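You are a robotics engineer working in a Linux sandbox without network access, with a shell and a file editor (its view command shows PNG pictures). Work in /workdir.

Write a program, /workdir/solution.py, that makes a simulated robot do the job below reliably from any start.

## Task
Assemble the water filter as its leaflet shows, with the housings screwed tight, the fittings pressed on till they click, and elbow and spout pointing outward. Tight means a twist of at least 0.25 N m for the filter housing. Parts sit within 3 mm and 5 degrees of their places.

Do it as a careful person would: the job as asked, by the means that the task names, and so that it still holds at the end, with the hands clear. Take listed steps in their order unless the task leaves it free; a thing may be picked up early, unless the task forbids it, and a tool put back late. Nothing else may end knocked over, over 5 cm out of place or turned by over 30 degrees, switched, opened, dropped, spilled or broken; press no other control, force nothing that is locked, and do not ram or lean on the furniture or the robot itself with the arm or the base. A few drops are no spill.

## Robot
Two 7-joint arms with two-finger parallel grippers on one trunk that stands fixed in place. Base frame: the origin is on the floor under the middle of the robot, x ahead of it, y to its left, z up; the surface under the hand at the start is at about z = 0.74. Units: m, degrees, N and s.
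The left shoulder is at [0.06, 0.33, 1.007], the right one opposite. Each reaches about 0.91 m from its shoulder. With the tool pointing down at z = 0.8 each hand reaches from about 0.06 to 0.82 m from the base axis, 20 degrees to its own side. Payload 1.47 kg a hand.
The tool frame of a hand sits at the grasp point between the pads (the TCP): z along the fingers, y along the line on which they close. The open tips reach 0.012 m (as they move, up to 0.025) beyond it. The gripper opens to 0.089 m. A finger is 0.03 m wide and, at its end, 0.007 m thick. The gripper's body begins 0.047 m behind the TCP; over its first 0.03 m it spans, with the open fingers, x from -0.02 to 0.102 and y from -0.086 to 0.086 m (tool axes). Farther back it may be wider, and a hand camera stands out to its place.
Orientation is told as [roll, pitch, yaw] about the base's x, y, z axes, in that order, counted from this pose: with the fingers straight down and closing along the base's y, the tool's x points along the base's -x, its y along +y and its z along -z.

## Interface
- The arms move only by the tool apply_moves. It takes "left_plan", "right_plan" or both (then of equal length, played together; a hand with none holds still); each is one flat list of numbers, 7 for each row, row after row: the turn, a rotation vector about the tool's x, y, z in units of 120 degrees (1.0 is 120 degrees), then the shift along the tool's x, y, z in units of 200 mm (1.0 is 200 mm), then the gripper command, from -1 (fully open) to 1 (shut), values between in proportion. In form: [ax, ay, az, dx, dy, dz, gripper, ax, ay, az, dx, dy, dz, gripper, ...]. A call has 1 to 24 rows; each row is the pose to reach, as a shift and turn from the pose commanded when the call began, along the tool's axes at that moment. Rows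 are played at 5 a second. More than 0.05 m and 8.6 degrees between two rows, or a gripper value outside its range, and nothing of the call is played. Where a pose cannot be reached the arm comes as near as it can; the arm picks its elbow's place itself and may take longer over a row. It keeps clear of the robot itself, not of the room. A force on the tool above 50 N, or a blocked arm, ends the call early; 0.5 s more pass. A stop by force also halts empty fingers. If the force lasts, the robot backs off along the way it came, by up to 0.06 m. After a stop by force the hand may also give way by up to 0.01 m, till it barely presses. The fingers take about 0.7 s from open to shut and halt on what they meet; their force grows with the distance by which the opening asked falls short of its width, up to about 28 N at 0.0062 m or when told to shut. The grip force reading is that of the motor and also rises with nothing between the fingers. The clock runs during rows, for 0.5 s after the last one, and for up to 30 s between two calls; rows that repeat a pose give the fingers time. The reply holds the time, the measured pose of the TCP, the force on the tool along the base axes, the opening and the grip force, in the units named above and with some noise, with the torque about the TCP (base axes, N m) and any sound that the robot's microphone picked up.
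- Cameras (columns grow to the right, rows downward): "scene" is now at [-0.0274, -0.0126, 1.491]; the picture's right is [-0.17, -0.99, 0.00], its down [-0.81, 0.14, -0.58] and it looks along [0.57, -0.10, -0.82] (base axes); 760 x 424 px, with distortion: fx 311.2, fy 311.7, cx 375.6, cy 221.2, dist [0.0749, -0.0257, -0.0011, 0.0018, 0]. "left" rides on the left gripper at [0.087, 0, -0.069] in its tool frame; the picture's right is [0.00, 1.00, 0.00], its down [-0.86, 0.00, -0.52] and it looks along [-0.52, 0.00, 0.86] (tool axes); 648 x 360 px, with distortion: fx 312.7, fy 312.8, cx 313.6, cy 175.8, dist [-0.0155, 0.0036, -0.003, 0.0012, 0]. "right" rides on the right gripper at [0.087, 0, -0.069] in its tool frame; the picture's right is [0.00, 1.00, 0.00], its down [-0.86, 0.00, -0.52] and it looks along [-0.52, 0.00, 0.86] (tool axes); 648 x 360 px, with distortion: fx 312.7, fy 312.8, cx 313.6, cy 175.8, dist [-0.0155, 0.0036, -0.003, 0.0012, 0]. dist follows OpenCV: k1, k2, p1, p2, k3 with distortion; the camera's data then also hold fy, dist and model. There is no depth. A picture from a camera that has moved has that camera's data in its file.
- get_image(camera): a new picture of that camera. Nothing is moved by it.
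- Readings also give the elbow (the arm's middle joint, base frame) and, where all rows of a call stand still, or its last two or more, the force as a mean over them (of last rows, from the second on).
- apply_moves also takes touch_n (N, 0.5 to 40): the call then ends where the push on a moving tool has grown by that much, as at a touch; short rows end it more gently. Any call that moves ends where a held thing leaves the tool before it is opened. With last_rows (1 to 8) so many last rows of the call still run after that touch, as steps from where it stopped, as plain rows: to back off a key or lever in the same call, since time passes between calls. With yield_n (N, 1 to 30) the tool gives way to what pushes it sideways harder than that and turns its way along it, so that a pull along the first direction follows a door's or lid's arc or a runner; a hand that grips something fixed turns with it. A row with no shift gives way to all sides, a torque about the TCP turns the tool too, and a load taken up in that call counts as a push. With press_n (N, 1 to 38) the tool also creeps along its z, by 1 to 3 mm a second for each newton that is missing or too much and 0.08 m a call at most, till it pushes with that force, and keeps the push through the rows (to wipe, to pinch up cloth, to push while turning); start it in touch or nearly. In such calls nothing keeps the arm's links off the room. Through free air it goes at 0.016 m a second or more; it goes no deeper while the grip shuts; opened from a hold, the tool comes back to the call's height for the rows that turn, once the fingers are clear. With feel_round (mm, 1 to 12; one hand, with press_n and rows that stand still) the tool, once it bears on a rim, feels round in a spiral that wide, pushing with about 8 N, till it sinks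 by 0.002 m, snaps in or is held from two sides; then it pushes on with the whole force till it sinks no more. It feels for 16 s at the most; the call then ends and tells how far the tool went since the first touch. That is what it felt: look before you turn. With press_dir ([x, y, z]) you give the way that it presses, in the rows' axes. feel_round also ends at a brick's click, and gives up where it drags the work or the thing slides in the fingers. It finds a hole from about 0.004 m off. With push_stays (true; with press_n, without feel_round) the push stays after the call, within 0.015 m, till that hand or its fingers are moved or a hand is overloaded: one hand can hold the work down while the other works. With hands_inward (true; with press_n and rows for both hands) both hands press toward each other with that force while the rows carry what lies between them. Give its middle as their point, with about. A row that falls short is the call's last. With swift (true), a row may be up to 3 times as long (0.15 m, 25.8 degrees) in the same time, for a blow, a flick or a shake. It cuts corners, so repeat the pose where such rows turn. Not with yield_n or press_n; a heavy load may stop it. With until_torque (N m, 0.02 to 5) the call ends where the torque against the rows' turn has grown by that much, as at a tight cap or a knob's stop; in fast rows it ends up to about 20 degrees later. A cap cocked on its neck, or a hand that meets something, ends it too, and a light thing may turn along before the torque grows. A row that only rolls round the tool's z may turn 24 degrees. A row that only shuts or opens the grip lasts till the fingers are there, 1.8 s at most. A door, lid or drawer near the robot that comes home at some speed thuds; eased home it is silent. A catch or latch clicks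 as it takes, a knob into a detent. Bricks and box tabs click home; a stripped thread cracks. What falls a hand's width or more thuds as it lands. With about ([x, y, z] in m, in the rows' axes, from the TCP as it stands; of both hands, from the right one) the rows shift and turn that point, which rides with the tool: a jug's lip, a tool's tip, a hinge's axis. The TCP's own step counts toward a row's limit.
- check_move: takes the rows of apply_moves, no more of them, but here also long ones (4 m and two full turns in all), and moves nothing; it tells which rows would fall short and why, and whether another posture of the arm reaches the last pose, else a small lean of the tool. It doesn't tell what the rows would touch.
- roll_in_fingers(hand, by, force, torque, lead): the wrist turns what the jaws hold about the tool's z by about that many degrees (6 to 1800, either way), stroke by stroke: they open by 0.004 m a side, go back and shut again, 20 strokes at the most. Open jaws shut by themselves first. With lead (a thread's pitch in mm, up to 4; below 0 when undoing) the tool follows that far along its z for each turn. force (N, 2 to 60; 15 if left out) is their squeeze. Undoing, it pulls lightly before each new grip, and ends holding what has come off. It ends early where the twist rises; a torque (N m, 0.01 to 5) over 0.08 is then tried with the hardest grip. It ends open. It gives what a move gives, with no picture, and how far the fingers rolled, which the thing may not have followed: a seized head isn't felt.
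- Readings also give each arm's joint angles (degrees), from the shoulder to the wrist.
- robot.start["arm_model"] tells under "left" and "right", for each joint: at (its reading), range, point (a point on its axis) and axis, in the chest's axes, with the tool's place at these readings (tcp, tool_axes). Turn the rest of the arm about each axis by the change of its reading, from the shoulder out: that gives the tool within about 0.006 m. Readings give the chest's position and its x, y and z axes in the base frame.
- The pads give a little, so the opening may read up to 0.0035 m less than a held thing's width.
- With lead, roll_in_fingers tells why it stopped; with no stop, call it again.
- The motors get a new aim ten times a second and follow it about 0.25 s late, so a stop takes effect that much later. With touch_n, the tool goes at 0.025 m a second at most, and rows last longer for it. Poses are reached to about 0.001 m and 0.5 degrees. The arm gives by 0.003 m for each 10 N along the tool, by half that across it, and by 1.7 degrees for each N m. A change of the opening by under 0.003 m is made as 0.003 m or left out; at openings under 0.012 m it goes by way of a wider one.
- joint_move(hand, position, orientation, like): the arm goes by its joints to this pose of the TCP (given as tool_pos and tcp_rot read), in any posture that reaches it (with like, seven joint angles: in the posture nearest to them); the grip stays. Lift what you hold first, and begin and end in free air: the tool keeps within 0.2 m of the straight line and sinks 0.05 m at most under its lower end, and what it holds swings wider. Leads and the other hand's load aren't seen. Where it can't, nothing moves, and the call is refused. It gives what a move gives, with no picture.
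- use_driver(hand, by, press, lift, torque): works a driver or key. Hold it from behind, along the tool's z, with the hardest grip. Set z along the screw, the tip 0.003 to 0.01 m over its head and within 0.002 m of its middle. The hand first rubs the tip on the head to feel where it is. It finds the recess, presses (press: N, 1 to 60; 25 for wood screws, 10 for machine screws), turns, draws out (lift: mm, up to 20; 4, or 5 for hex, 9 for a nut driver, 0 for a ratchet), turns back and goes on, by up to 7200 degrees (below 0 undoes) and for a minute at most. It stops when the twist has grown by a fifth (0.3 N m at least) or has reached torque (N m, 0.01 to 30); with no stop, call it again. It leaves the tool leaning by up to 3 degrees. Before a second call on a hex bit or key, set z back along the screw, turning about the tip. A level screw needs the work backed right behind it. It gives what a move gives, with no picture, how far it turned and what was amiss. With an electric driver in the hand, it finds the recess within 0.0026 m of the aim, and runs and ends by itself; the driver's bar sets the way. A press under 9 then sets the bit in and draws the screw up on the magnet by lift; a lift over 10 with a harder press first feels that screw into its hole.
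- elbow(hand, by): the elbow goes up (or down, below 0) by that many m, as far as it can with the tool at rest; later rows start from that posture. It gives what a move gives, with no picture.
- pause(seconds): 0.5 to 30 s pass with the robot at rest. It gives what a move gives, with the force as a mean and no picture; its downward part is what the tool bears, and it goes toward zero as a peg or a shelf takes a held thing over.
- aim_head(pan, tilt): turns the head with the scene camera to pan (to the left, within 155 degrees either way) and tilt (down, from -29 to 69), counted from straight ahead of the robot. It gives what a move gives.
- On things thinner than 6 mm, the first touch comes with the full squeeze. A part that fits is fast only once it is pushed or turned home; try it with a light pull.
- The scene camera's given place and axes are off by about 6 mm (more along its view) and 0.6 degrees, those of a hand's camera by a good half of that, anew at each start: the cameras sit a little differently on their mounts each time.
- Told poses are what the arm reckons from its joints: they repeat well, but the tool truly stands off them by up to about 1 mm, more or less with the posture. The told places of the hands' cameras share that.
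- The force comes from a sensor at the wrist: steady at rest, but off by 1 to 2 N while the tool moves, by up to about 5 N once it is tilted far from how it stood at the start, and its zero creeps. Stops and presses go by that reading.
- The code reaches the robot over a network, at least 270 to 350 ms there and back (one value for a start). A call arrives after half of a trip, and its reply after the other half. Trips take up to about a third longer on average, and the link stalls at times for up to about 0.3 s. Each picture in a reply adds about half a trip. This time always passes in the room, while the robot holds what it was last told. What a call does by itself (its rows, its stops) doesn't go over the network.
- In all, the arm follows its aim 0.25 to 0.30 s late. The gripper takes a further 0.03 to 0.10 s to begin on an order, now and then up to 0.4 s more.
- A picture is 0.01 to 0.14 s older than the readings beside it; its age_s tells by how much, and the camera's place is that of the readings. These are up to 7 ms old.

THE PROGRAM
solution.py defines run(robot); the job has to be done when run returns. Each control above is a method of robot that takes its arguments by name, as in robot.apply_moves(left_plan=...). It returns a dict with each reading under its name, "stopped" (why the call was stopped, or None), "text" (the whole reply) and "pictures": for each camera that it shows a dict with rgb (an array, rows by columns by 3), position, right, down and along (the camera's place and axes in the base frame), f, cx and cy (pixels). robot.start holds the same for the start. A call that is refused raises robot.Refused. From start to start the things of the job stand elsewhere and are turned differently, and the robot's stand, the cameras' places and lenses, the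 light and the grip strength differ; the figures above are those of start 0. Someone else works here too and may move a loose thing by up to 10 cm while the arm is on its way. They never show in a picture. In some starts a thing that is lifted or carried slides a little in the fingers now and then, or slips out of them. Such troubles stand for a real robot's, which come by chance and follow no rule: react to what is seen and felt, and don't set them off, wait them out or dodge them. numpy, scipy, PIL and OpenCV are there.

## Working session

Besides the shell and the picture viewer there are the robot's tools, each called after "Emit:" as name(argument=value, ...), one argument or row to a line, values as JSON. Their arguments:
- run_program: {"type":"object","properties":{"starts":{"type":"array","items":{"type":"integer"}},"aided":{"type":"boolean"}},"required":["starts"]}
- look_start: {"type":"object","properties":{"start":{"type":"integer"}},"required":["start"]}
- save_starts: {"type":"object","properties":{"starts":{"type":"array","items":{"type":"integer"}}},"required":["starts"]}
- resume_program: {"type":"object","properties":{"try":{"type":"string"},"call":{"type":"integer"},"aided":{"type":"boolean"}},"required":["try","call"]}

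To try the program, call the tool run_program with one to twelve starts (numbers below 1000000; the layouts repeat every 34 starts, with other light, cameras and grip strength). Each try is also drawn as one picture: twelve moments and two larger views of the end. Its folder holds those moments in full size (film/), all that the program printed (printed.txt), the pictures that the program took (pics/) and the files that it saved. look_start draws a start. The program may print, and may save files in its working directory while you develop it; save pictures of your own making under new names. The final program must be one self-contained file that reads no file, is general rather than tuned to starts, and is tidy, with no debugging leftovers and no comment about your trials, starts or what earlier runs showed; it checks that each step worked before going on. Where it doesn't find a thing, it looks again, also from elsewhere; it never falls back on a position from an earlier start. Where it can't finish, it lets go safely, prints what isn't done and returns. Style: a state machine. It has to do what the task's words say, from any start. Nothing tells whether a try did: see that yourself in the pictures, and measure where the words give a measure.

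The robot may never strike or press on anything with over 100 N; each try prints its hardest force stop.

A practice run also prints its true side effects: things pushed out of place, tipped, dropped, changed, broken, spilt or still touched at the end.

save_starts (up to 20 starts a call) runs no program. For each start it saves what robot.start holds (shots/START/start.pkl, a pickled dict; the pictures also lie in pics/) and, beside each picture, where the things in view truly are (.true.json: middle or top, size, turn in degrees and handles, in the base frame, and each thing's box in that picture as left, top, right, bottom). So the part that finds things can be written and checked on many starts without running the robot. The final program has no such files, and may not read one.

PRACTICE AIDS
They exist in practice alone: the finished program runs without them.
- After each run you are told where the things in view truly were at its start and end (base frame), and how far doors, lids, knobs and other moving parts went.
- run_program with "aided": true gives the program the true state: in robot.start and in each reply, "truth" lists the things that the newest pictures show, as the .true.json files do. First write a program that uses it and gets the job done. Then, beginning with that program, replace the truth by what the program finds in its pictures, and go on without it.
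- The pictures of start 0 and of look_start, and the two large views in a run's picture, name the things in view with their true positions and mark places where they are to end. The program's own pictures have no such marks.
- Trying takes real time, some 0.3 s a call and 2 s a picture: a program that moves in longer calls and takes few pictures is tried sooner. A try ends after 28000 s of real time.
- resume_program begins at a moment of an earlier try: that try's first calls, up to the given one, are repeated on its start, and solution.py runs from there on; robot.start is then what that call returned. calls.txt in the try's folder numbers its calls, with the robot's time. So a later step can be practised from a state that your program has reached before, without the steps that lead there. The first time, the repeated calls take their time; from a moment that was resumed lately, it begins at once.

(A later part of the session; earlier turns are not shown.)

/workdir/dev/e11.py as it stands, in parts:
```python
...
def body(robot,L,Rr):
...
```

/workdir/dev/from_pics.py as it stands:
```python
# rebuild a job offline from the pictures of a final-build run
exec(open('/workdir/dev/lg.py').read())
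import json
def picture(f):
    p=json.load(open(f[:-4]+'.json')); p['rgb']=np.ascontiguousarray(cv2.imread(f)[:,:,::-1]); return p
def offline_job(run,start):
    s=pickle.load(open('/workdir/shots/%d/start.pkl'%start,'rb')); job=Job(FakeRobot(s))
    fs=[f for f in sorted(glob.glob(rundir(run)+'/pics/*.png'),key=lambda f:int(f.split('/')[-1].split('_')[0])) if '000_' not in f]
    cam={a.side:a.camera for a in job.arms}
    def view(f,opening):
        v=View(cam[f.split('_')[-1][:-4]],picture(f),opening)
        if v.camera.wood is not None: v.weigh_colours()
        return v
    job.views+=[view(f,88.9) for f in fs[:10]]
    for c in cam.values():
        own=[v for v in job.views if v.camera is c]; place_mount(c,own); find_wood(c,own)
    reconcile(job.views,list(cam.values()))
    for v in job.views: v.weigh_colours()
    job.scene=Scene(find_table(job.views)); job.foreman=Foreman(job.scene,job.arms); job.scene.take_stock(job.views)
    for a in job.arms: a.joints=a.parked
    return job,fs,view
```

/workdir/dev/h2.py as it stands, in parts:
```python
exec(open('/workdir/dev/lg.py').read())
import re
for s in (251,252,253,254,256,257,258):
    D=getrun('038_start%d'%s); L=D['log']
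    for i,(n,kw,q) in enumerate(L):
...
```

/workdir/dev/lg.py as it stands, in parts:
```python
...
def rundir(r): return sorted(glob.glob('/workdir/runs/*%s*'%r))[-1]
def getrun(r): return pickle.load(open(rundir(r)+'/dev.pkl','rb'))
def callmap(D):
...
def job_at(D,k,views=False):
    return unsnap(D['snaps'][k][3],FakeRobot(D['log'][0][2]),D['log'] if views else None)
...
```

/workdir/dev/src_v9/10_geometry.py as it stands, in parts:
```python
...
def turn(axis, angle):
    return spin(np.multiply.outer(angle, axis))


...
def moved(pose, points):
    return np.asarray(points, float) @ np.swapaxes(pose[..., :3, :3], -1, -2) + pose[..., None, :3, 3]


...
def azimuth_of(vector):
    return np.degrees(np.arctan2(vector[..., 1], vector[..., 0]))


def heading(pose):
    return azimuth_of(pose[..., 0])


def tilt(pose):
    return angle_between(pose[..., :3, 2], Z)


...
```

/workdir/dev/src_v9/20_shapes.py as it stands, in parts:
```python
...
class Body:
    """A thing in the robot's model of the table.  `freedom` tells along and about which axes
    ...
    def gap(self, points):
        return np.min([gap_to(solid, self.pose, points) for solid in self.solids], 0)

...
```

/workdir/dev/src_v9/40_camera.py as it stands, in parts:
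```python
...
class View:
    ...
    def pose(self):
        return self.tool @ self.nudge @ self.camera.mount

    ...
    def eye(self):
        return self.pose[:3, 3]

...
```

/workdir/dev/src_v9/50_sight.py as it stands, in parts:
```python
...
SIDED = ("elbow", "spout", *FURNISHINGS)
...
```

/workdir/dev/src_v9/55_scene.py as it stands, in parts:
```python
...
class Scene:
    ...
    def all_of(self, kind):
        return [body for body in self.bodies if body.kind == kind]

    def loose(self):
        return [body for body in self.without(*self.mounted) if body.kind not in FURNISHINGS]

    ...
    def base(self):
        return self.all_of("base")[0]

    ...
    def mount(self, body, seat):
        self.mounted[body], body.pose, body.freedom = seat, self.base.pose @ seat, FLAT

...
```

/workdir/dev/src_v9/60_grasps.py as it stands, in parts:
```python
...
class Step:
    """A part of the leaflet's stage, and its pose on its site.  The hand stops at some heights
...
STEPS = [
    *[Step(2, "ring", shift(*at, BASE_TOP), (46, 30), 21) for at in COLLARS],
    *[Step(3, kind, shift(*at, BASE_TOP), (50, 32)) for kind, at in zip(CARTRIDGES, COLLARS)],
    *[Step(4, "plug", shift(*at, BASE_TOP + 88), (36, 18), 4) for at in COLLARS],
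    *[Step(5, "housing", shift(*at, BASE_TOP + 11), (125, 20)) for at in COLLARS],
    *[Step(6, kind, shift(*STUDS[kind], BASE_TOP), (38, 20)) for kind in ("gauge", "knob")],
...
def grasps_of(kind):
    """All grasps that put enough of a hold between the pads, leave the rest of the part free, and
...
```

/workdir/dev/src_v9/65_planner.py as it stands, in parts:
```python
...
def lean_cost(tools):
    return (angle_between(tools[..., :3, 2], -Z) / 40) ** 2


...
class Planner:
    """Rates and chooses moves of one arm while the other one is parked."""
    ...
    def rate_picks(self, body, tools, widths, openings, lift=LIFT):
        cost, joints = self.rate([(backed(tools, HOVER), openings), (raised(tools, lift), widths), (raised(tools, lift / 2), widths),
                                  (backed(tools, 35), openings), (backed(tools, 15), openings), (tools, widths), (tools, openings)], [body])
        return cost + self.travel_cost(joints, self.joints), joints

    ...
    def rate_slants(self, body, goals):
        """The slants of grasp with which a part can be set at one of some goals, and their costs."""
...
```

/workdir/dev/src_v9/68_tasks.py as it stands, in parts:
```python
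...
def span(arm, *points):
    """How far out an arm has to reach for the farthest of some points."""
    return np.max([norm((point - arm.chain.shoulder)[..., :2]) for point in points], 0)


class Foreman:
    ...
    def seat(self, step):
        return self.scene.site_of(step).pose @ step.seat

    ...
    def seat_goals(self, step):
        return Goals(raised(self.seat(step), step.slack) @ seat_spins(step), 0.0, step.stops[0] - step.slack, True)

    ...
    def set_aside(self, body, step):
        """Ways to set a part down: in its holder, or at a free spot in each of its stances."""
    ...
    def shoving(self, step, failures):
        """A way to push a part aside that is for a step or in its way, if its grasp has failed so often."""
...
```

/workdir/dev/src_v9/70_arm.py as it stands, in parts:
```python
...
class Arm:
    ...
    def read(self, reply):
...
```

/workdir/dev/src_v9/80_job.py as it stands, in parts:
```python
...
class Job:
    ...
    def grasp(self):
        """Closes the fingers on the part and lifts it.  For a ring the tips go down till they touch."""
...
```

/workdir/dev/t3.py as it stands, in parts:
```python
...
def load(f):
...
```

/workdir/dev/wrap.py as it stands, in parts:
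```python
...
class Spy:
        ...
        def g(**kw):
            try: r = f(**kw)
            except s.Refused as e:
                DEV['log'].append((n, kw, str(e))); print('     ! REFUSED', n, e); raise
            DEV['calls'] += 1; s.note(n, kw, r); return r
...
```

```bash
cd /workdir && cat src/65_planner.py
```

```text
# --------------------------------------------------------------------------------------------
# Planning for one arm
# --------------------------------------------------------------------------------------------

LIFT, LET_GO, SHUT, NARROW, MOST_LEAN, ELBOW_BULGE = 45.0, 9.0, 2.0, 16.0, 80.0, 115.0
TRUNK = Body("trunk", np.eye(4), [slab(240, 480, 0, 1080, "black"), slab(200, 200, 1080, 1600, "black")])
MARGINS = {"base": 0.7, "ring board": 0.3, "spout board": 0.3, "leaflet": 10, "spout": 4, "trunk": 10}

Goals = namedtuple("Goals", "poses costs height by_sight")  # poses for a part; from how high and how it is lowered
Move = namedtuple("Move", "cost tool joints")
Plan = namedtuple("Plan", "cost grasp pick place")
Strokes = namedtuple("Strokes", "cost tool joints angle")
NO_MOVE = Move(np.inf, None, None)


def backed(tools, distance):
    return tools @ shift(z=-distance)


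def lean_cost(tools):
    return (angle_between(tools[..., :3, 2], -Z) / 40) ** 2


def slant_of(grasp):
    """Grasps of one slant differ only in where along the part and how deep they take hold."""
    return grasp.width, *np.round(grasp.tool[:3, :3], 1).flat


def blindness(kind, grasp, upside_down):
    """The cost of a grasp with which the hand's camera has not the place under the held part in
    its picture, or does not see the foot of a tall part from the side."""
    body, camera = Body(kind, np.eye(4)), grasp.tool @ CAMERA_IN_TOOL
    if upside_down:
        camera = turned_about(camera, turn(X, 180), body.middle)
    _, down, along = point_of(inverse(camera), -25 * Z)
    eye, foot = camera[:3, 3], body.skin[body.skin[:, 2] < 25]
    hidden = body.half[2] > 30 and (angle_between(eye, Z) < 17 or np.mean(body.hides(eye, foot)) > 0.85)
    return 5 * hidden + 3 * (abs(down) > 0.52 * along)


class Planner:
    """Rates and chooses moves of one arm while the other one is parked."""

    def __init__(self, scene, arm):
        self.chain, self.joints, self.table = arm.chain, arm.joints, scene.table
        self.bodies, self.mounted = [TRUNK, *scene.obstacles()], scene.mounted
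        self.other = arm.other.chain.bulk(arm.other.parked)[0]

    def gaps(self, spheres, far=20.0, ignore=()):
        """For each row of balls, its gap to each obstacle beyond that obstacle's margin."""
        gaps = [(spheres[..., 2] - spheres[..., 3]).min(1) - TABLE - 0.3,
                (spheres[..., 1] - spheres[..., 3]).min(1) - self.table[0, 1]]
        if len(spheres) == 0:
            return np.zeros((0, 2))
        low, high = (spheres[..., :3] - spheres[..., 3:]).min((0, 1)), (spheres[..., :3] + spheres[..., 3:]).max((0, 1))
        for body in self.bodies:
            margin, extent = MARGINS.get(body.kind, 2.0), np.abs(body.pose[:3, :3]) @ body.half
            if body not in ignore and (np.abs(body.centre - (low + high) / 2) < (high - low) / 2 + extent + far + margin).all():
                gaps.append(body.ball_gaps(spheres, far + margin).min(1) - margin)
        return np.minimum(np.transpose(gaps), far)

    def link_gaps(self, joints, far=20.0, ignore=()):
        """The least gap of the arm's links and hand from the room and from the other arm."""
        own = self.chain.bulk(joints)
        apart = (norm(own[:, :, None, :3] - self.other[:, :3]) - own[:, :, None, 3] - self.other[:, 3]).min((1, 2))
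        from_wall = own[:, 3:7, 1].min(1) - ELBOW_BULGE - self.table[0, 1]
        return np.min([self.gaps(own[:, 4:-3], far + 10, ignore).min(1), apart, from_wall], 0) - 10

    def rate(self, stations, ignore=()):
        """The cost of each of many moves, and the joint angles at which it begins.  A move is a
        list of stations, each with stacks of tool poses and of openings; the first two and the
        last are its farthest.  The costs tell of strained joints and of narrow gaps, and are
        infinite where a move cannot be made."""
        first, cost = self.chain.solve(stations[0][0])
        postures, crowding = [first], np.zeros(len(cost))
        for tools, _ in stations[1:]:
            live, joints = np.flatnonzero(np.isfinite(cost)), postures[-1].copy()
            if len(live):
                joints[live], miss = self.chain.descend(tools[live], joints[live], 5)
                cost[live] = np.maximum(cost[live], self.chain.strain(joints[live], miss))
                postures.append(joints)
        for tools, openings in stations[::-1]:
            live = np.flatnonzero(np.isfinite(cost + crowding))
            if len(live):
                hands = np.array([hand_balls(opening) for opening in np.broadcast_to(openings, len(cost))[live]])
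                gaps = self.gaps(placed_balls(tools[live], hands), 12, ignore)
                crowding[live] = np.maximum(crowding[live], np.where(gaps.min(1) > 0, np.sum((1 - gaps / 12) ** 4, 1) * 2, np.inf))
        live = np.flatnonzero(np.isfinite(cost + crowding))
        if len(live):
            gaps = np.min([np.minimum(self.link_gaps(joints[live]), 20) for joints in postures[:2] + postures[2:][-1:]], 0)
            cost[live] += np.where(gaps > 0, 3 * (1 - gaps / 20) ** 2, np.inf)
        return cost + crowding, first

    def travel_cost(self, joints, start):
        return np.abs(joints - start).max(-1) / 400

    def lift_for(self, body):
        """How far a part has to rise to be clear of the seated parts that stand in it."""
        inside = [other for other in self.mounted if body.gap(other.centre[None])[0] < 0]
        return max([LIFT, *(other.centre[2] + other.half[2] + 12 - body.bottom for other in inside)])

    def rate_picks(self, body, tools, widths, openings, lift=LIFT):
        cost, joints = self.rate([(backed(tools, HOVER), openings), (raised(tools, lift), widths), (raised(tools, lift / 2), widths),
                                  (backed(tools, 35), openings), (backed(tools, 15), openings), (tools, widths), (tools, openings)], [body])
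        return cost + self.travel_cost(joints, self.joints), joints

    def rate_rests(self, body, poses, slants):
        """How hard it would be to take a part from each of some resting poses.  Grasps of the given
        slants are tried first, at their costs, then those that come most nearly from its top."""
        def liking(grasp):
            return grasp.cost + slants.get(slant_of(grasp), 12 + 3 * lean_cost(grasp.tool))

        cost, grasps = np.full(len(poses), np.inf), sorted(grasps_of(body.kind), key=liking)
        for facing in np.unique(np.round(poses[:, 2, :3], 1), axis=0):
            alike, usable = np.flatnonzero(norm(poses[:, 2, :3] - facing) < 0.1), {}
            for grasp in grasps:
                tool = poses[alike[0]] @ grasp.tool
                if tool[2, 2] < -0.45 and abs(tool[2, 1]) < 0.1 and slant_of(grasp) not in usable:
                    hand = placed_balls(tool, hand_balls(grasp.width))
                    if (hand[:, 2] - hand[:, 3]).min() > moved(poses[alike[0]], body.skin)[:, 2].min() + 0.5:
                        usable[slant_of(grasp)] = grasp
                if len(usable) == 4:
                    break
            for grasp in usable.values():
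                tools = poses[alike] @ grasp.tool
                effort = self.rate_picks(body, tools, grasp.width, grasp.opening)[0] + lean_cost(tools)
                cost[alike] = np.minimum(cost[alike], effort + liking(grasp))
        return cost

    def best_place(self, body, grasp, goals, start):
        """The best way to lower a held part to one of some goals, let go and draw back."""
        tools = goals.poses @ grasp.tool
        upright = angle_between(tools[:, :3, 2], -Z) < MOST_LEAN
        if not upright.any():
            return NO_MOVE
        tools, extra = tools[upright], np.broadcast_to(goals.costs, len(upright))[upright]
        if goals.by_sight:
            extra = extra + blindness(body.kind, grasp, goals.poses[upright][0, 2, 2] < 0)
        lowering = [(raised(tools, goals.height * share), grasp.width) for share in (1, 0.66, 0.33, 0)]
        leaving = [(backed(tools, distance), grasp.width + LET_GO) for distance in (HOVER, 30, 12, 0)]
        cost, joints = self.rate([station for pair in zip(lowering, leaving) for station in pair], [body])
        cost = cost + extra + lean_cost(tools) + self.travel_cost(joints, start)
        return Move(cost.min(), tools[cost.argmin()], joints[cost.argmin()])

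    def rate_slants(self, body, goals):
        """The slants of grasp with which a part can be set at one of some goals, and their costs."""
        costs, tries = {}, Counter()
        for grasp in sorted(grasps_of(body.kind), key=lambda grasp: grasp.cost):
            slant = slant_of(grasp)
            if slant not in costs and tries[slant] < 3:
                tries[slant] += 1
                cost = self.best_place(body, grasp, goals, self.joints).cost
                costs.update({slant: cost} if np.isfinite(cost) else {})
        return costs

    def best_plan(self, body, goals, barred, spoiled, limit):
        """The best grasp with which a part can be picked up and set at one of some goals, if it
        costs less than a limit.  Tool poses like the barred ones, and spoiled slants, cost more."""
        grasps, best = grasps_of(body.kind), Plan(limit, None, None, None)
        pose, spins = body.pose, np.eye(4)[None]
        if body.kind not in SIDED:
            spins = turn(Z, azimuth_of(pose[2]) + np.arange(0, 360, 15))
        local, slants = np.array([grasp.tool for grasp in grasps]), [slant_of(grasp) for grasp in grasps]
        tools = (pose @ spins)[None] @ local[:, None]
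        leans = np.degrees(np.arccos(np.clip(-(local[:, :3, 2] @ goals.poses[:, 2, :3].T).min(1, initial=1), -1, 1)))
        hope = np.array([[grasp.cost + 1.5 * spoiled[slant]] for grasp, slant in zip(grasps, slants)])
        hope = hope + lean_cost(tools) + (tools[..., 2, 1] / 0.3) ** 2
        bound = hope + np.where(leans < MOST_LEAN, (leans / 40) ** 2, np.inf)[:, None]
        bound[(tools[..., 2, 2] > -0.4) | (np.abs(tools[..., 2, 1]) > 0.75)] = np.inf
        for tool in barred:
            bound += 3 * ((norm(tools[..., :3, 3] - tool[:3, 3]) < 12) & (np.sum(tools[..., :3, :3] * tool[:3, :3], (-1, -2)) > 2.8))
        places, tries = {}, Counter()
        while bound.min() + 0.7 < best.cost:
            batch = np.argsort(bound, None)[:min(200, np.isfinite(bound).sum())]
            numbers, sides = np.unravel_index(batch, bound.shape)
            widths, openings = np.array([grasps[number][1:3] for number in numbers]).T
            costs, joints = self.rate_picks(body, tools[numbers, sides], widths, openings, self.lift_for(body))
            hopes, bound[numbers, sides] = costs + bound[numbers, sides], np.inf
            for i in np.argsort(hopes):
                number, pick = numbers[i], Move(costs[i], tools[numbers[i], sides[i]], joints[i])
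                key = grasps[number].tool.tobytes()
                if hopes[i] + 0.2 < best.cost and key not in places and tries[slants[number]] < 8:
                    places[key] = self.best_place(body, grasps[number], goals, pick.joints)
                    tries[slants[number]] += 1
                total = hopes[i] - (leans[number] / 40) ** 2 + places.get(key, NO_MOVE).cost
                if total < best.cost:
                    best = Plan(total, grasps[number], pick, places[key])
            bound[[tries[slant] == 8 for slant in slants]] = np.inf
        return best if best.grasp else None

    def best_strokes(self, housing):
        """The grasp on a housing's band that allows the longest, easiest turns."""
        best, headings = Strokes(np.inf, None, None, 0), -np.arange(0, 540, 7.5)
        for lean in (0, 12, -12, 24, -24, 36, -36):
            if abs(lean) / 8 + 1 > best.cost:
                break
            tools = housing.pose @ shift(z=105.5) @ turn(Z, headings) @ turn(Y, lean) @ TOOL_DOWN @ shift(z=14 - tip_depth(56))
            cost, joints = self.rate([(tools, 68), (raised(tools, -THREAD_DEPTH), 68), (raised(tools, -THREAD_DEPTH), 56)], [housing])
            entry, _ = self.rate([(backed(tools, distance), 68) for distance in (40, 20, 0)], [housing])
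            smooth = (np.abs(np.diff(joints, axis=0)).max(1) < 20) & (np.abs(joints[1:, 6]) < 140) & (np.abs(joints[:-1, 6]) < 140)
            for first, steps in itertools.product(range(48), (4, 6, 8, 12, 16, 20, 24)):
                total = abs(lean) / 8 + 24 / steps + cost[first:first + steps + 1].max() + 0.2 * entry[first]
                if smooth[first:first + steps].all() and total < best.cost:
                    best = Strokes(total, tools[first], joints[first], 7.5 * steps)
        return best

    def rate_shifts(self, body, shifts):
        """How good it would be to push a part along each of some vectors: not into other things or
        toward the table's edge, but to where it has room and is within easy reach."""
        points = moved(body.pose, body.skin)
        points = balls(points[points[:, 2] > body.bottom + 3], 0)
        gaps = [self.gaps(placed_balls(frame(origin=shifts * share), points), 30, [body])[:, 1:].min(1) for share in (0, 0.3, 0.6, 1)]
        ends = body.centre + shifts
        far, brink = norm((ends - self.chain.shoulder)[:, :2]) - 650, self.table[0, 0] + 100 - ends[:, 0]
        jam = np.maximum(np.minimum(gaps[0], 0) - np.min(gaps, 0), 0)
        return jam + (30 - gaps[-1]) / 6 + np.maximum(far, 0) / 12 + np.maximum(brink, 0) / 8

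    def best_shove(self, body, seed):
        """The best of many random ways to push a part aside with the tips of the shut fingers."""
        rng, count = np.random.default_rng(seed), 4000
        length = 35 + np.clip(norm((body.centre - self.chain.shoulder)[:2]) - 700, 0, 45)
        ways, numbers = circle(24), rng.integers(24, size=count)
        tools = turn(Z, rng.uniform(0, 360, count)) @ turn(Y, rng.uniform(-60, 60, count)) @ TOOL_DOWN
        tips = moved(tools, grid((-15, 15), [0], [tip_depth(SHUT)]))
        contacts = rng.choice(moved(body.pose, body.skin), count)
        places = contacts - 3 * Z - tips[np.arange(count), tips[..., 2].argmin(1)]
        starts = frame(origin=places - ways[numbers] * rng.uniform(10, 40, (count, 1))) @ tools
        ends = frame(origin=places + ways[numbers] * length) @ tools
        sweep = [(starts + (ends - starts) * share, SHUT) for share in np.linspace(0, 1, 7)]
        cost, joints = self.rate([(backed(starts, distance), SHUT) for distance in (HOVER, 40, 25, 12, 0)])
        live = np.flatnonzero(np.isfinite(cost))
        cost[live] += self.rate([(backed(ends[live], distance), SHUT) for distance in (HOVER, 25)]
                                + [(poses[live], SHUT) for poses, _ in sweep], [body])[0]
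        aside = np.abs(np.cross(contacts - body.centre, ways[numbers])[:, 2]) / body.reach
        high = np.maximum(contacts[:, 2] - min(body.centre[2], body.bottom + 15), 0) / (body.centre[2] - body.bottom)
        cost += self.rate_shifts(body, ways * length)[numbers] + lean_cost(tools) + 3 * (aside + high)
        best = cost.argmin()
        return Plan(cost[best], Grasp(inverse(body.pose) @ starts[best], SHUT, SHUT, 0),
                    Move(0, starts[best], joints[best]), Move(0, ends[best], None))

    def best_view(self, target, distance, earlier):
        """The best place from which to look at a point, away from the eyes of earlier views."""
        poses = grid(np.arange(0, 360, 15), (12, 24, 36, 48))
        tools = looking_at(target, distance, *poses.T)
        cost, joints = self.rate([(tools, FULL_OPENING), (raised(tools, -30), FULL_OPENING)])
        eyes = point_of(tools, CAMERA_IN_TOOL[:3, 3])
        for body in self.bodies:
            cost = cost + 2 * body.hides(target + 12 * Z, eyes) * (body.gap((target + 12 * Z)[None]) > 0)
        for eye in earlier:
            cost = cost + 6 * np.maximum(0, 1 - angle_between(eyes - target, eye - target) / 45)
        cost = cost + 3 * self.travel_cost(joints, self.joints) + lean_cost(tools)
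        return Move(cost.min(), tools[cost.argmin()], joints[cost.argmin()])

    def clearance(self, joints, spheres, far, loaded):
        """The room around the arm and around some balls in its tool frame, for a stack of postures.
        A load is kept over the table.  The robot itself keeps the links off its trunk."""
        tools = self.chain.forward(joints)[0]
        gaps = np.minimum(self.gaps(placed_balls(tools, spheres), far).min(1), self.link_gaps(joints, far, [TRUNK]))
        return np.minimum(gaps, tools[:, 0, 3] - self.table[0, 0] - far) if loaded else gaps

    def way_stations(self, goal):
        """Postures by which a way may go: above and behind the straight line, and around its ends."""
        shares, inward, up = grid((0, 0.5, 1), (0, 70, 170), (25, 60, 110, 180, 270)).T[..., None]
        seeds = self.joints + shares * (goal - self.joints)
        steps = unit((self.chain.shoulder - self.chain.forward(seeds)[0][:, :3, 3]) * (1, 1, 0)) * inward + Z * up
        seeds = np.vstack([seeds, np.repeat([self.joints, goal], 8, 0)])
        tools = frame(origin=np.vstack([steps, np.tile(45 * circle(8) + 15 * Z, (2, 1))])) @ self.chain.forward(seeds)[0]
        joints, miss = self.chain.descend(tools, seeds)
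        return joints[(miss < 1) & ((joints > self.chain.limits[:, 0] + 3) & (joints < self.chain.limits[:, 1] - 3)).all(1)]

    def route(self, goal, spheres, room, loaded):
        """Postures through which the arm can go to a goal in straight lines of its joints, with
        this much room except near the ends."""
        def has_room(joints, places):
            away = norm(places[:, None] - ends)
            leaving = end_gaps - 1.5 + 0.2 * np.maximum(away - 25, 0) - np.clip(away / 10, 0, 0.3 * np.maximum(end_gaps, 0))
            return self.clearance(joints, spheres, room, loaded) > np.minimum(leaving.min(1), room - 0.1)

        def passable(a, b):
            joints = np.linspace(nodes[a], nodes[b], 4 + int(np.abs(nodes[a] - nodes[b]).max() / 4))
            way = self.chain.forward(joints)[0][:, :3, 3]
            aside = norm(way - np.linspace(way[0], way[-1], len(way)))
            return aside.max() < 160 and way[:, 2].min() > min(way[[0, -1], 2]) - 35 and has_room(joints, way).all()

        nodes = np.vstack([self.joints, goal, self.way_stations(goal)])
        places = self.chain.forward(nodes)[0][:, :3, 3]
        ends, end_gaps = places[:2], self.clearance(nodes[:2], spheres, room, loaded)
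        lengths = 150 + norm(places[:, None] - places) + np.abs(nodes[:, None] - nodes).max(2)
        queue, left = [(0.0, 0.0, [0])], {0, 1, *np.flatnonzero(has_room(nodes, places))}
        while queue:
            _, so_far, path = heapq.heappop(queue)
            if path[-1] in left and (len(path) == 1 or passable(*path[-2:])):
                if path[-1] == 1:
                    return nodes[path[1:]]
                left.remove(path[-1])
                for node in left:
                    length = so_far + lengths[path[-1], node]
                    heapq.heappush(queue, (length + lengths[node, 1] * (node != 1), length, path + [node]))
        return None

    def stretches(self, goal, spheres, loaded):
        """The roomiest route to a goal, or None, as the last posture of each of its stretches and
        whether that stretch is narrow."""
        routes = (self.route(goal, spheres, room, loaded) for room in (35, 20, 8, 1))
        route, found = next((route for route in routes if route is not None), None), []
        if route is None:
            return None
        for start, end in itertools.pairwise([self.joints, *route]):
            way = np.linspace(start, end, 4 + int(np.abs(end - start).max() / 2))
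            narrow = self.clearance(way, spheres, NARROW, False) < NARROW - 0.1
            narrow = ndimage.binary_closing(np.pad(narrow[:-1] | narrow[1:], 3), iterations=3)[3:-3]
            found += [(way[i + 1], narrow[i]) for i in range(len(narrow)) if i + 1 == len(narrow) or narrow[i] != narrow[i + 1]]
        return found
```

```bash
cd /workdir && ls -d runs/*_start{20,54,88,224} 2>/dev/null; for d in runs/*_start{20,54,88}; do [ -f $d/trace.txt ] && { echo $d; grep -nE "^(==.*(elbow|spout)|While|VERDICT)" $d/trace.txt | cut -c1-150 | tail -14; }; done; ls runs | awk -F_start '{print $1, $2%34}' | awk '$1>="023"{a[$1]=a[$1]" "$2} END{for(k in a) print k": "a[k]}' | sort
```

```text
runs/021_start54
runs/025_start88
runs/021_start54
55:While in 'check': the ring is not seen where it was put
88:While in 'check': the ring is not seen where it was put
100:VERDICT  ['tamp', 'tamp']
runs/025_start88
135:While in 'grasp': the fingers closed to 0 mm on the plug
141:While in 'reach': things near the plug are not where they were
404:While in 'carry': the left hand met something on its way
413:While in 'align': the knob has shifted in the fingers
449:== right elbow ASIDE [ 546.  -142.   749.5] tilt 90 cost 13.0 lean 26/30 w32 at [820.3 -24.3 748.9] tilt 93
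464:== right elbow ASIDE [ 656.  -199.6  748. ] tilt 0 cost 8.4 lean 46/45 w44 at [ 530.5 -131.9  749.3] tilt 91
480:== right elbow step 14 cost 3.5 lean 15/15 w20 at [ 648.1 -208.8  764. ] tilt 0
501:== right spout step 15 cost 8.5 lean 29/30 w12 at [ 644.4 -343.1  836.2] tilt 1
509:While in 'carry': the held thing left the tool
547:VERDICT (elbow yaw 179) ['T1146/0.65', 'T1088/0.65', 'T1090/0.50', 'give_up']
023:  0 1 2 3 4 5 6 7 8 9 10 11
024:  19
025:  1 2 3 6 11 12 13 14 15 16 19 20
026:  2 12 15 17 18 21 22 23 24 25 26 27
027:  32 33 0 4 5 7 22 24 25 28 29 30
028:  30 31 32 33 0 1 2 3 4 5 6 7
030:  8 9 10 11 12 13 14 15 16 17 18 19
031:  11
032:  11
033:  13
034:  26 27 28 29 30 31 32 33 0 1 2 3
036:  33
037:  2
038:  12 13 14 15 16 17 18 19 20
```

```bash
cd /workdir && export OMP_NUM_THREADS=1 OPENBLAS_NUM_THREADS=1 && cat > dev/h3.py <<'E'
exec(open('/workdir/dev/lg.py').read())
def desc(t): return t and '%s %s cost %.1f lean %.0f w%.0f goal %s tilt %.0f'%(t.arm.side,t.body.kind,t.plan.cost,180-tilt(t.plan.pick.tool),t.plan.grasp.width,t.goal[:3,3],tilt(t.goal))
for r,k in [a.split(':') for a in sys.argv[1:]]:
    D=getrun('038_start'+r); job=job_at(D,int(k)); S=job.scene; F=job.foreman; e=S.all_of('elbow')[0]; step=STEPS[14]
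    print('==',r,'elbow',e.centre,'tilt %.0f head %.0f'%(tilt(e.pose),heading(e.pose)),'base gap %.0f'%S.base.gap(moved(e.pose,e.skin)).min(),'leaflet gap %.0f'%S.all_of('leaflet')[0].gap(moved(e.pose,e.skin)).min(),'spans',[int(span(a,e.centre)) for a in job.arms])
    t=time.time(); print(' aside',[desc(t) for t in F.set_aside(e,step)],'%.0f s'%(time.time()-t))
    t=time.time(); print(' shove',desc(F.shoving(step,0)),'%.0f s'%(time.time()-t))
    hs=S.all_of('housing')
    for h in hs: S.bodies.remove(h)
    t=time.time(); print(' aside without housings',desc(next(F.set_aside(e,None),None)),'%.0f s'%(time.time()-t))
E
(python dev/h3.py 258:57 254:80 > /tmp/a.txt 2>&1 &) ; python dev/h3.py 257:114 256:91; sleep 20; cat /tmp/a.txt
```

```text
== 257 elbow [576.6 131.  790. ] tilt 151 head 84 base gap -9 leaflet gap 228 spans [553, 692]
 aside [] 24 s
 shove left elbow cost 6.5 lean 0 w2 goal [535.9  85.  808.1] tilt 151 3 s
 aside without housings None 5 s
== 256 elbow [682.2 -90.6 756. ] tilt 180 head 21 base gap 118 leaflet gap 4 spans [750, 666]
 aside [] 20 s
 shove right elbow cost 3.7 lean 8 w2 goal [ 620.3 -124.1  770.5] tilt 180 1 s
 aside without housings None 4 s
== 258 elbow [821.3 -24.6 750.1] tilt 92 head 55 base gap 43 leaflet gap 30 spans [839, 820]
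 aside [] 19 s
 shove None 0 s
 aside without housings right elbow cost 10.2 lean 40 w32 goal [ 551.  -147.   749.5] tilt 90 4 s
== 254 elbow [558.  -78.6 749.8] tilt 91 head -66 base gap -0 leaflet gap 223 spans [644, 557]
 aside [] 16 s
 shove right elbow cost 7.1 lean 25 w2 goal [ 549.2 -130.8  748.9] tilt 91 1 s
 aside without housings None 7 s
```

```bash
cd /workdir && export OMP_NUM_THREADS=1 OPENBLAS_NUM_THREADS=1 && cat > dev/h4.py <<'E'
exec(open('/workdir/dev/lg.py').read())
def pick_cost(F,body):
    best=np.inf
    for arm in F.arms:
        if span(arm,body.centre)<950:
            P=Planner(F.scene,arm); grasps=grasps_of(body.kind); pose=body.pose
            spins=np.eye(4)[None] if body.kind in SIDED else turn(Z, azimuth_of(pose[2]) + np.arange(0, 360, 15))
            tools=(pose@spins)[None]@np.array([g.tool for g in grasps])[:,None]
            hope=np.array([[g.cost] for g in grasps])+lean_cost(tools)+(tools[...,2,1]/0.3)**2
            hope[(tools[...,2,2]>-0.4)|(np.abs(tools[...,2,1])>0.75)]=np.inf
            while hope.min()<best-0.5:
                batch=np.argsort(hope,None)[:min(200,np.isfinite(hope).sum())]; n,s=np.unravel_index(batch,hope.shape)
                w,o=np.array([grasps[i][1:3] for i in n]).T
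                best=min(best,(P.rate_picks(body,tools[n,s],w,o)[0]+hope[n,s]).min()); hope[n,s]=np.inf
    return best
for r in sys.argv[1:]:
    try:
        D=pickle.load(open(r+'/dev.pkl','rb')); k=[i for i,s in enumerate(D['snaps']) if s[0]=='reach'][0]; job=job_at(D,k)
    except Exception as e: print(r,'ERR',repr(e)[:80]); continue
    S=job.scene; F=job.foreman; out=[]; t=time.time()
    for b in S.loose():
        if b.kind=='ring' or S.base.gap(b.centre)>200: continue
        S.ghosts=[Body('housing',F.seat(s)) for s in STEPS if s.kind=='housing']; c1=pick_cost(F,b); S.ghosts=[]
        if c1>5: out.append('%s %.1f/%.1f gap %.0f'%(b.kind,pick_cost(F,b),c1,S.base.gap(b.centre)))
    print(r[-12:],'L%d'%(int(r.split('start')[1])%34),'%.0fs'%(time.time()-t),out,flush=True)
E
ls runs/0{25,26,27,30}_*/dev.pkl | wc -l; (python dev/h4.py runs/038_* runs/027_* > /tmp/a.txt 2>&1 &) ; timeout 500 python dev/h4.py runs/026_* runs/025_start88 runs/025_start69 runs/025_start71 runs/025_start74 runs/030_start21{2,3,4,5}; sleep 30; cat /tmp/a.txt
```

```text
42
026_start104 L2 15s []
/026_start80 L12 2s []
/026_start83 L15 22s []
/026_start85 L17 4s []
/026_start86 L18 4s []
/026_start89 L21 1s []
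/026_start90 L22 3s []
/026_start91 L23 2s []
/026_start92 L24 3s []
/026_start93 L25 9s []
/026_start94 L26 4s []
/026_start95 L27 5s ['elbow 5.8/5.8 gap 84']
/025_start88 L20 5s ['elbow 6.8/inf gap 71']
runs/025_start69 ERR FileNotFoundError(2, 'No such file or directory')
runs/025_start71 ERR FileNotFoundError(2, 'No such file or directory')
runs/025_start74 ERR FileNotFoundError(2, 'No such file or directory')
runs/030_start212 ERR FileNotFoundError(2, 'No such file or directory')
030_start213 L9 6s []
runs/030_start214 ERR FileNotFoundError(2, 'No such file or directory')
030_start215 L11 4s []
038_start250 L12 7s []
038_start251 L13 12s ['elbow 4.9/7.3 gap 93']
038_start252 L14 11s ['plug 5.9/7.8 gap 78']
038_start253 L15 24s ['elbow 5.2/5.2 gap 95']
038_start254 L16 5s []
038_start255 L17 5s []
038_start256 L18 3s []
038_start257 L19 10s ['plug 5.4/5.4 gap 116']
038_start258 L20 5s ['elbow 6.0/12.3 gap 71']
027_start100 L32 6s []
027_start101 L33 4s []
027_start102 L0 6s []
027_start106 L4 5s []
027_start107 L5 8s []
027_start109 L7 2s []
/027_start90 L22 4s []
```

```bash
cd /workdir && export OMP_NUM_THREADS=1 OPENBLAS_NUM_THREADS=1 && cat > dev/h5.py <<'E'
exec(open('/workdir/dev/lg.py').read())
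ON=Step(0,'spout',STEPS[15].seat,(38,20))
def desc(t): return '%s%.0f(%.0f/%.0f)'%(t.arm.side[0],t.plan.cost,180-tilt(t.plan.pick.tool),180-tilt(t.plan.place.tool)) if t else '--'
for r in sys.argv[1:]:
    try:
        D=pickle.load(open(r+'/dev.pkl','rb')); k=[i for i,s in enumerate(D['snaps']) if s[0]=='reach'][0]; job=job_at(D,k)
    except Exception as e: print(r,'ERR',repr(e)[:80]); continue
    S=job.scene; F=job.foreman; t=time.time(); sp=S.all_of('spout')[0]
    for b in S.loose():
        if b is not sp: S.bodies.remove(b)
    for s in STEPS[9:15]:
        b=Body(s.kind,np.eye(4)); S.bodies.append(b); S.mount(b,s.seat)
    out=[]
    for step in (STEPS[15],ON):
        c={}
        for arm in job.arms:
            for sl,v in Planner(S,arm).rate_slants(sp,F.seat_goals(step)).items():
                R=np.reshape(sl[1:],(3,3)); z=R[:,2]
                if abs(z[1])>0.45 and abs(R[1,1])<0.15:
                    key=('+' if z[1]>0 else '-')+'%02d'%(15*round(np.degrees(np.arccos(-z[2]))/15)); c[key]=min(c.get(key,99),v)
        out.append(' '.join('%s:%.0f'%(k,c[k]) for k in sorted(c)))
    print('L%d'%(int(r.split('start')[1])%34),'base',S.base.pose[:2,3].astype(int),'%.0f'%heading(S.base.pose),'%.0fs'%(time.time()-t),' | '.join(out),flush=True)
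E
(python dev/h5.py runs/038_* runs/027_* > /tmp/a.txt 2>&1 &) ; timeout 560 python dev/h5.py runs/026_* runs/030_start21{3,5}; cat /tmp/a.txt
```

```text
L2 base [671   4] -2 26s +60:9 | +30:1 +45:1 +60:5 +75:10 -30:1 -45:1 -60:5 -75:10
L12 base [636 -35] -1 16s +30:1 +45:2 +60:6 | +30:1 +45:1 +60:5 +75:12 -30:1 -45:1 -60:5 -75:12
L15 base [ 499 -119] -91 23s  | +30:1 +45:1 +60:5 +75:7 -30:1 -45:1 -60:5 -75:7
L17 base [609  39] -1 19s +30:1 +45:2 +60:6 | +30:1 +45:2 +60:6 +75:7 -30:1 -45:2 -60:6 -75:7
L18 base [483   4] -100 23s +30:2 | +30:1 +45:1 +60:5 +75:7 -30:1 -45:1 -60:5 -75:7
L21 base [566  15] -91 20s +30:1 +45:2 +60:8 +75:11 | +30:1 +45:1 +60:5 +75:7 -30:1 -45:1 -60:5 -75:7
L22 base [519   5] -90 23s +30:1 +45:5 | +30:1 +45:1 +60:5 +75:10 -30:1 -45:1 -60:5 -75:10
L23 base [473 -35] -1 21s +30:1 +45:1 +60:5 | +30:1 +45:1 +60:5 +75:6 -30:1 -45:1 -60:5 -75:6
L24 base [ 554 -105] -91 22s +30:2 +45:5 | +30:1 +45:1 +60:5 +75:7 -30:1 -45:1 -60:5 -75:7
L25 base [604  20] -81 19s +30:1 +45:2 +60:7 +75:7 | +30:1 +45:1 +60:5 +75:6 -30:1 -45:1 -60:5 -75:6
L26 base [530   6] 54 18s  | +30:1 +45:1 +60:5 +75:5 -30:1 -45:1 -60:5 -75:5
L27 base [608  50] -100 23s +30:2 +45:2 +60:6 +75:9 | +30:1 +45:1 +60:5 +75:6 -30:1 -45:1 -60:5 -75:6
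L9 base [607   6] -83 19s +30:1 +45:2 +60:7 +75:7 | +30:1 +45:1 +60:5 +75:7 -30:1 -45:1 -60:5 -75:7
L11 base [ 425 -123] -180 31s +30:2 +45:2 +60:7 +75:9 | +30:1 +45:1 +60:5 +75:7 -30:1 -45:1 -60:5 -75:7
L12 base [636 -35] -1 30s +30:1 +45:2 +60:6 | +30:1 +45:1 +60:5 +75:12 -30:1 -45:1 -60:5 -75:12
L13 base [560   4] 124 21s +30:1 +45:2 | +30:1 +45:2 +60:6 +75:5 -30:1 -45:2 -60:6 -75:5
L14 base [579 120] -176 20s +30:1 +45:1 +60:5 +75:7 | +30:1 +45:1 +60:5 +75:6 -30:1 -45:1 -60:5 -75:6
L15 base [ 500 -118] -91 24s  | +30:1 +45:1 +60:5 +75:7 -30:1 -45:1 -60:5 -75:7
L16 base [658   2] -98 17s +30:2 +45:3 +60:6 +75:10 | +30:1 +45:1 +60:6 +75:5 -30:1 -45:1 -60:6 -75:5
L17 base [609  39] -1 16s +30:1 +45:2 +60:6 | +30:1 +45:2 +60:6 +75:7 -30:1 -45:2 -60:6 -75:7
L18 base [484   4] -100 25s +30:2 | +30:1 +45:1 +60:5 +75:7 -30:1 -45:1 -60:5 -75:7
L19 base [644  23] -87 18s +30:1 +45:2 +60:6 +75:9 | +30:1 +45:1 +60:5 +75:5 -30:1 -45:1 -60:5 -75:5
L20 base [668  20] 98 18s  | +30:1 +45:1 +60:5 +75:6 -30:1 -45:1 -60:5 -75:6
L32 base [547 -72] -148 22s +30:1 +45:3 +60:8 +75:13 | +30:1 +45:1 +60:5 +75:6 -30:1 -45:1 -60:5 -75:6
L33 base [652  11] -90 19s +30:1 +45:2 +60:6 +75:9 | +30:1 +45:1 +60:5 +75:5 -30:1 -45:1 -60:5 -75:5
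L0 base [ 511 -115] 22 20s +30:1 +45:1 +60:5 +75:8 | +30:1 +45:1 +60:5 +75:7 -30:1 -45:1 -60:5 -75:7
L4 base [636  21] -90 20s +30:1 +45:2 +60:6 +75:10 | +30:1 +45:1 +60:5 +75:5 -30:1 -45:1 -60:5 -75:5
L5 base [ 506 -186] -91 24s  | +30:1 +45:1 +60:5 +75:7 -30:1 -45:1 -60:5 -75:7
```

```bash
cd /workdir && sed -n '/^def search_place/,$p' src/50_sight.py; cat dev/ed.py; grep -n "site\|INTO_HOLDER\|holder" src/*.py dev/wrap.py dev/res*.py dev/from_pics.py | grep -v "^src/50" | cut -c1-170
```

```text
def search_place(kind, spots, evidence, known, former):
    """The likeliest sighting of a part at a cloud of points that have its colour.  In doubt, a
    part that was there before has stayed in its former pose."""
    rng, body = np.random.default_rng(0), Body(kind, np.eye(4))
    body.pose = frame(origin=spots.mean(0) - body.middle)
    evidence = best_views(evidence, body, known)
    if not evidence:
        return Sighting(0, 0, 0, body)
    starts = []
    for shape, count in ((body.at(body.pose, FLAT), 5), (body, 7)):
        poses = guesses(shape, spots, rng, 1800, known)
        poses, _ = distinct(shape, poses, region_score(probes(shape, 40), poses, evidence), 4 * count, 0.4 * body.reach)
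        starts += list(distinct(shape, *climb(shape, poses, evidence, rng), count, 0.3 * body.reach)[0])
    found = best_sighting(body, starts, evidence, known)
    if former is not None and norm(point_of(former, body.middle) - found.body.centre) < 15:
        stayed = sighting(body.at(former), evidence, known)
        return stayed if stayed.merit > 0.75 * found.merit else found
    return found


def search_holder(board, evidence, known):
    """The likeliest sighting of the spout standing in its holder."""
    body = Body("spout", board.pose @ SPOUT_HOLDER)
    evidence = best_views(evidence, body, [], 6)
    poses = body.pose @ turn(Z, np.arange(0, 360, 3))
    poses, _ = distinct(body, poses, region_score(probes(body, 300), poses, evidence), 5, 15)
    return max((sighting(Body("spout", pose, freedom=np.array([0.5, 0.5, 0.05, 0.3, 0.3, 1])), evidence, known)
                for pose in poses), key=lambda one: one.merit)
def sub(path, old, new, count=1):
    path='/workdir/'+path if not path.startswith('/') else path
    s=open(path).read()
    assert s.count(old)>=1, (path, old[:60])
    assert count!=1 or s.count(old)==1, (path, old[:60], s.count(old))
    open(path,'w').write(s.replace(old,new))
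def between(path,a,b,new):
    path='/workdir/'+path if not path.startswith('/') else path
    s=open(path).read(); i=s.index(a); j=s.index(b,i) if b else len(s)
    open(path,'w').write(s[:i]+new+s[j:])
src/55_scene.py:45:    def site_of(self, step):
src/55_scene.py:46:        return next(iter(self.all_of(step.site)), None)
src/55_scene.py:96:            yield search_holder(self.all_of("spout board")[0], evidence, known)
src/55_scene.py:179:    def sight_holder(self, view, *but):
src/55_scene.py:180:        """The pose of the spout's board as a close view of its holder shows it, or None."""
src/55_scene.py:181:        holder = Body("holder", self.all_of("spout board")[0].pose, SHAPES["spout board"][1:2])
src/55_scene.py:182:        unseen = len(outline_in_view(holder, view, but)[0]) < 15
src/55_scene.py:183:        return holder.pose if unseen or fit_edges(holder, [view], but, (3, 3, 1, 0.25, 0.25, 0), (9, 4, 2)) > 0.36 else None
src/60_grasps.py:31:    """A part of the leaflet's stage, and its pose on its site.  The hand stops at some heights
src/60_grasps.py:38:    site: str = "base"
src/60_grasps.py:50:# The spout cannot stand by itself: to be taken from the top again, it goes back into its holder.
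src/60_grasps.py:51:INTO_HOLDER = Step(0, "spout", SPOUT_HOLDER, (50, 32), 8, "spout board")
src/68_tasks.py:36:        return self.scene.site_of(step).pose @ step.seat
src/68_tasks.py:75:    def holder_takes(self, body):
src/68_tasks.py:76:        return body.kind == "spout" and self.scene.site_of(INTO_HOLDER) and set(self.blockers(INTO_HOLDER)) <= {body}
src/68_tasks.py:90:        """Ways to set a part down: in its holder, or at a free spot in each of its stances."""
src/68_tasks.py:91:        if self.holder_takes(body) and tilt(body.pose) > 10 and (task := self.direct(INTO_HOLDER, [body])):
src/68_tasks.py:172:        holder, or set it down in a stance or, at last, just as it hangs."""
src/68_tasks.py:176:            yield from [(INTO_HOLDER, self.seat_goals(INTO_HOLDER))] if tries < 4 and self.holder_takes(body) else []
src/80_job.py:123:    def see_site(self, view, step, *but):
src/80_job.py:125:        pose = self.scene.sight_base(view, step.seat, *but) if step in STEPS else self.scene.sight_holder(view, *but)
src/80_job.py:127:            self.lose(self.scene.site_of(step))
src/80_job.py:128:            raise Mishap(f"the {step.site} is not where it was")
src/80_job.py:191:                self.see_site(view, step)
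src/80_job.py:265:        step = self.task.step if self.task.step and self.scene.site_of(self.task.step) else None
src/80_job.py:340:    def sight(self, on_site):
src/80_job.py:341:        """Looks how the part lies in the hand and where its goal, given on its site, really is."""
src/80_job.py:350:            task.goal = self.see_site(view, task.step, task.body) @ on_site
src/80_job.py:359:        on_site = task.step and inverse(self.scene.site_of(task.step).pose) @ task.goal
src/80_job.py:366:                self.sight(on_site)
src/80_job.py:423:        tool = self.see_site(arm.look(), task.step) @ on_base
src/80_job.py:438:            self.see_site(view, task.step, task.body)
src/80_job.py:466:        self.see_site(arm.look(), step)
src/80_job.py:535:        self.see_site(arm.look(), step)
dev/wrap.py:30:        if isinstance(o, Step): return ('step', [*STEPS, INTO_HOLDER].index(o))
dev/wrap.py:47:            if p[0] == 'step': return [*STEPS, INTO_HOLDER][p[1]]
dev/wrap.py:78:            print('== %s %s %s cost %.1f lean %s/%.0f w%.0f at %s tilt %.0f' % (k.arm.side, k.body.kind, 'step %d' % [*STEPS, INTO_HOLDER].index(k.step) if
dev/wrap.py:116:@_patch(Scene, 'sight_holder')
dev/wrap.py:119:    print('     holder sup %.2f' % LAST['support'], LAST.get('shift'), 'log', view.number); return r
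```

```bash
cd /workdir && diff dev/src_v8/80_job.py src/80_job.py; diff dev/src_v8/68_tasks.py src/68_tasks.py; diff dev/src_v8/55_scene.py src/55_scene.py; diff dev/src_v8/60_grasps.py src/60_grasps.py
```

```text
123,125c123,125
<     def see_base(self, view, step, *but):
<         """The base's pose as a close view of a seat shows it."""
<         pose = self.scene.sight_base(view, step.seat, *but)
---
>     def see_site(self, view, step, *but):
>         """The pose of the base or the board as a close view of a seat on it shows it."""
>         pose = self.scene.sight_base(view, step.seat, *but) if step in STEPS else self.scene.sight_holder(view, *but)
127,128c127,128
<             self.lose(self.scene.base)
<             raise Mishap("the base is not where it was")
---
>             self.lose(self.scene.site_of(step))
>             raise Mishap(f"the {step.site} is not where it was")
191c191
<                 self.see_base(view, step)
---
>                 self.see_site(view, step)
265c265
<         step = self.task.step if self.scene.all_of("base") else None
---
>         step = self.task.step if self.task.step and self.scene.site_of(self.task.step) else None
340,341c340,341
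<     def sight(self, on_base):
<         """Looks how the part lies in the hand and where its goal, given on the base, really is."""
---
>     def sight(self, on_site):
>         """Looks how the part lies in the hand and where its goal, given on its site, really is."""
350c350
<             task.goal = self.see_base(view, task.step, task.body) @ on_base
---
>             task.goal = self.see_site(view, task.step, task.body) @ on_site
359c359
<         on_base = task.step and inverse(self.scene.base.pose) @ task.goal
---
>         on_site = task.step and inverse(self.scene.site_of(task.step).pose) @ task.goal
366c366
<                 self.sight(on_base)
---
>                 self.sight(on_site)
382c382,383
<         caught = 9 if task.body.kind in FITTINGS else task.slack + 4
---
>         clicks = task.mounts and task.body.kind in FITTINGS
>         caught = 9 if clicks else task.slack + 4
388c389
<         return self.press if task.step and task.body.kind in FITTINGS else self.release
---
>         return self.press if clicks else self.release
409c410
<         if task.step:
---
>         if task.mounts:
414c415
<         return self.decide if task.step and task.body.kind == "housing" else self.check
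---
>         return self.decide if task.mounts and task.body.kind == "housing" else self.check
422c423
<         tool = self.see_base(arm.look(), task.step) @ on_base
---
>         tool = self.see_site(arm.look(), task.step) @ on_base
436,437c437,438
<         if task.step:
<             self.see_base(view, task.step, task.body)
---
>         if task.mounts:
>             self.see_site(view, task.step, task.body)
439c440
<         if task.step and body.kind == "ring":
---
>         if task.mounts and body.kind == "ring":
442,443c443,444
<             seen = self.scene.confirm(body, view, FREE if task.step else body.freedom * (1, 1, 0.25, 0.3, 0.3, 1))
<         stayed = norm(body.centre - centre) < (4 if task.step else 10) and angle_between(body.pose[:3, 2], goal[:3, 2]) < 8
---
>             seen = self.scene.confirm(body, view, FREE if task.mounts else body.freedom * (1, 1, 0.25, 0.3, 0.3, 1))
>         stayed = norm(body.centre - centre) < (4 if task.mounts else 10) and angle_between(body.pose[:3, 2], goal[:3, 2]) < 8
449c450
<         elif task.step:
---
>         elif task.mounts:
465c466
<         self.see_base(arm.look(), step)
---
>         self.see_site(arm.look(), step)
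534c535
<         self.see_base(arm.look(), step)
---
>         self.see_site(arm.look(), step)
15a16
>         self.mounts = self.step in STEPS
35c36
<         return self.scene.base.pose @ step.seat
---
>         return self.scene.site_of(step).pose @ step.seat
41c42
<         return Goals(raised(self.seat(step), step.slack) @ seat_spins(step.kind), 0.0, step.stops[0] - step.slack, True)
---
>         return Goals(raised(self.seat(step), step.slack) @ seat_spins(step), 0.0, step.stops[0] - step.slack, True)
73a75,77
>     def holder_takes(self, body):
>         return body.kind == "spout" and self.scene.site_of(INTO_HOLDER) and set(self.blockers(INTO_HOLDER)) <= {body}
> 
86c90,92
<         """Ways to set a part down at a free spot, one for each stance."""
---
>         """Ways to set a part down: in its holder, or at a free spot in each of its stances."""
>         if self.holder_takes(body) and tilt(body.pose) > 10 and (task := self.direct(INTO_HOLDER, [body])):
>             yield task
165,166c171,172
<         """What to do with the held part after some tries: take it to the seat of a step, or set it
<         down in a stance or, at last, just as it hangs."""
---
>         """What to do with the held part after some tries: take it to the seat of a step or to its
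>         holder, or set it down in a stance or, at last, just as it hangs."""
169a176
>             yield from [(INTO_HOLDER, self.seat_goals(INTO_HOLDER))] if tries < 4 and self.holder_takes(body) else []
44a45,47
>     def site_of(self, step):
>         return next(iter(self.all_of(step.site)), None)
> 
112a116
>         least_match = 0 if kind == "elbow" else 0.2  # its grey hardly differs from the boards
115c119
<             if found.support > WEAKLY * needed and found.match > 0.2 and seen > 1.5 and self.could_rest(found.body):
---
>             if found.support > WEAKLY * needed and found.match > least_match and seen > 1.5 and self.could_rest(found.body):
174a179,184
>     def sight_holder(self, view, *but):
>         """The pose of the spout's board as a close view of its holder shows it, or None."""
>         holder = Body("holder", self.all_of("spout board")[0].pose, SHAPES["spout board"][1:2])
>         unseen = len(outline_in_view(holder, view, but)[0]) < 15
>         return holder.pose if unseen or fit_edges(holder, [view], but, (3, 3, 1, 0.25, 0.25, 0), (9, 4, 2)) > 0.36 else None
> 
216,217c226
<         spots[:, 2] = ground[cell_of(spots)]
<         return frame(origin=spots[:, None]) @ stance, room
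---
>         return raised(frame(origin=spots[:, None]) @ stance, ground[under].max(-1) - TABLE), room
31c31
<     """A part of the leaflet's stage, and its pose on the base.  The hand stops at some heights
---
>     """A part of the leaflet's stage, and its pose on its site.  The hand stops at some heights
37a38
>     site: str = "base"
48a50,51
> # The spout cannot stand by itself: to be taken from the top again, it goes back into its holder.
> INTO_HOLDER = Step(0, "spout", SPOUT_HOLDER, (50, 32), 8, "spout board")
89c92
< def seat_spins(kind):
---
> def seat_spins(step):
91,93c94,96
<     spins = turn(Z, np.zeros(1) if kind in SIDED else np.arange(0, 360, 15))
<     if kind in CARTRIDGES:
<         return np.concatenate([spins, spins @ shift(z=2 * Body(kind, np.eye(4)).middle[2]) @ turn(X, 180)])
---
>     spins = turn(Z, np.zeros(1) if step in STEPS and step.kind in SIDED else np.arange(0, 360, 15))
>     if step.kind in CARTRIDGES:
>         return np.concatenate([spins, spins @ shift(z=2 * Body(step.kind, np.eye(4)).middle[2]) @ turn(X, 180)])
```

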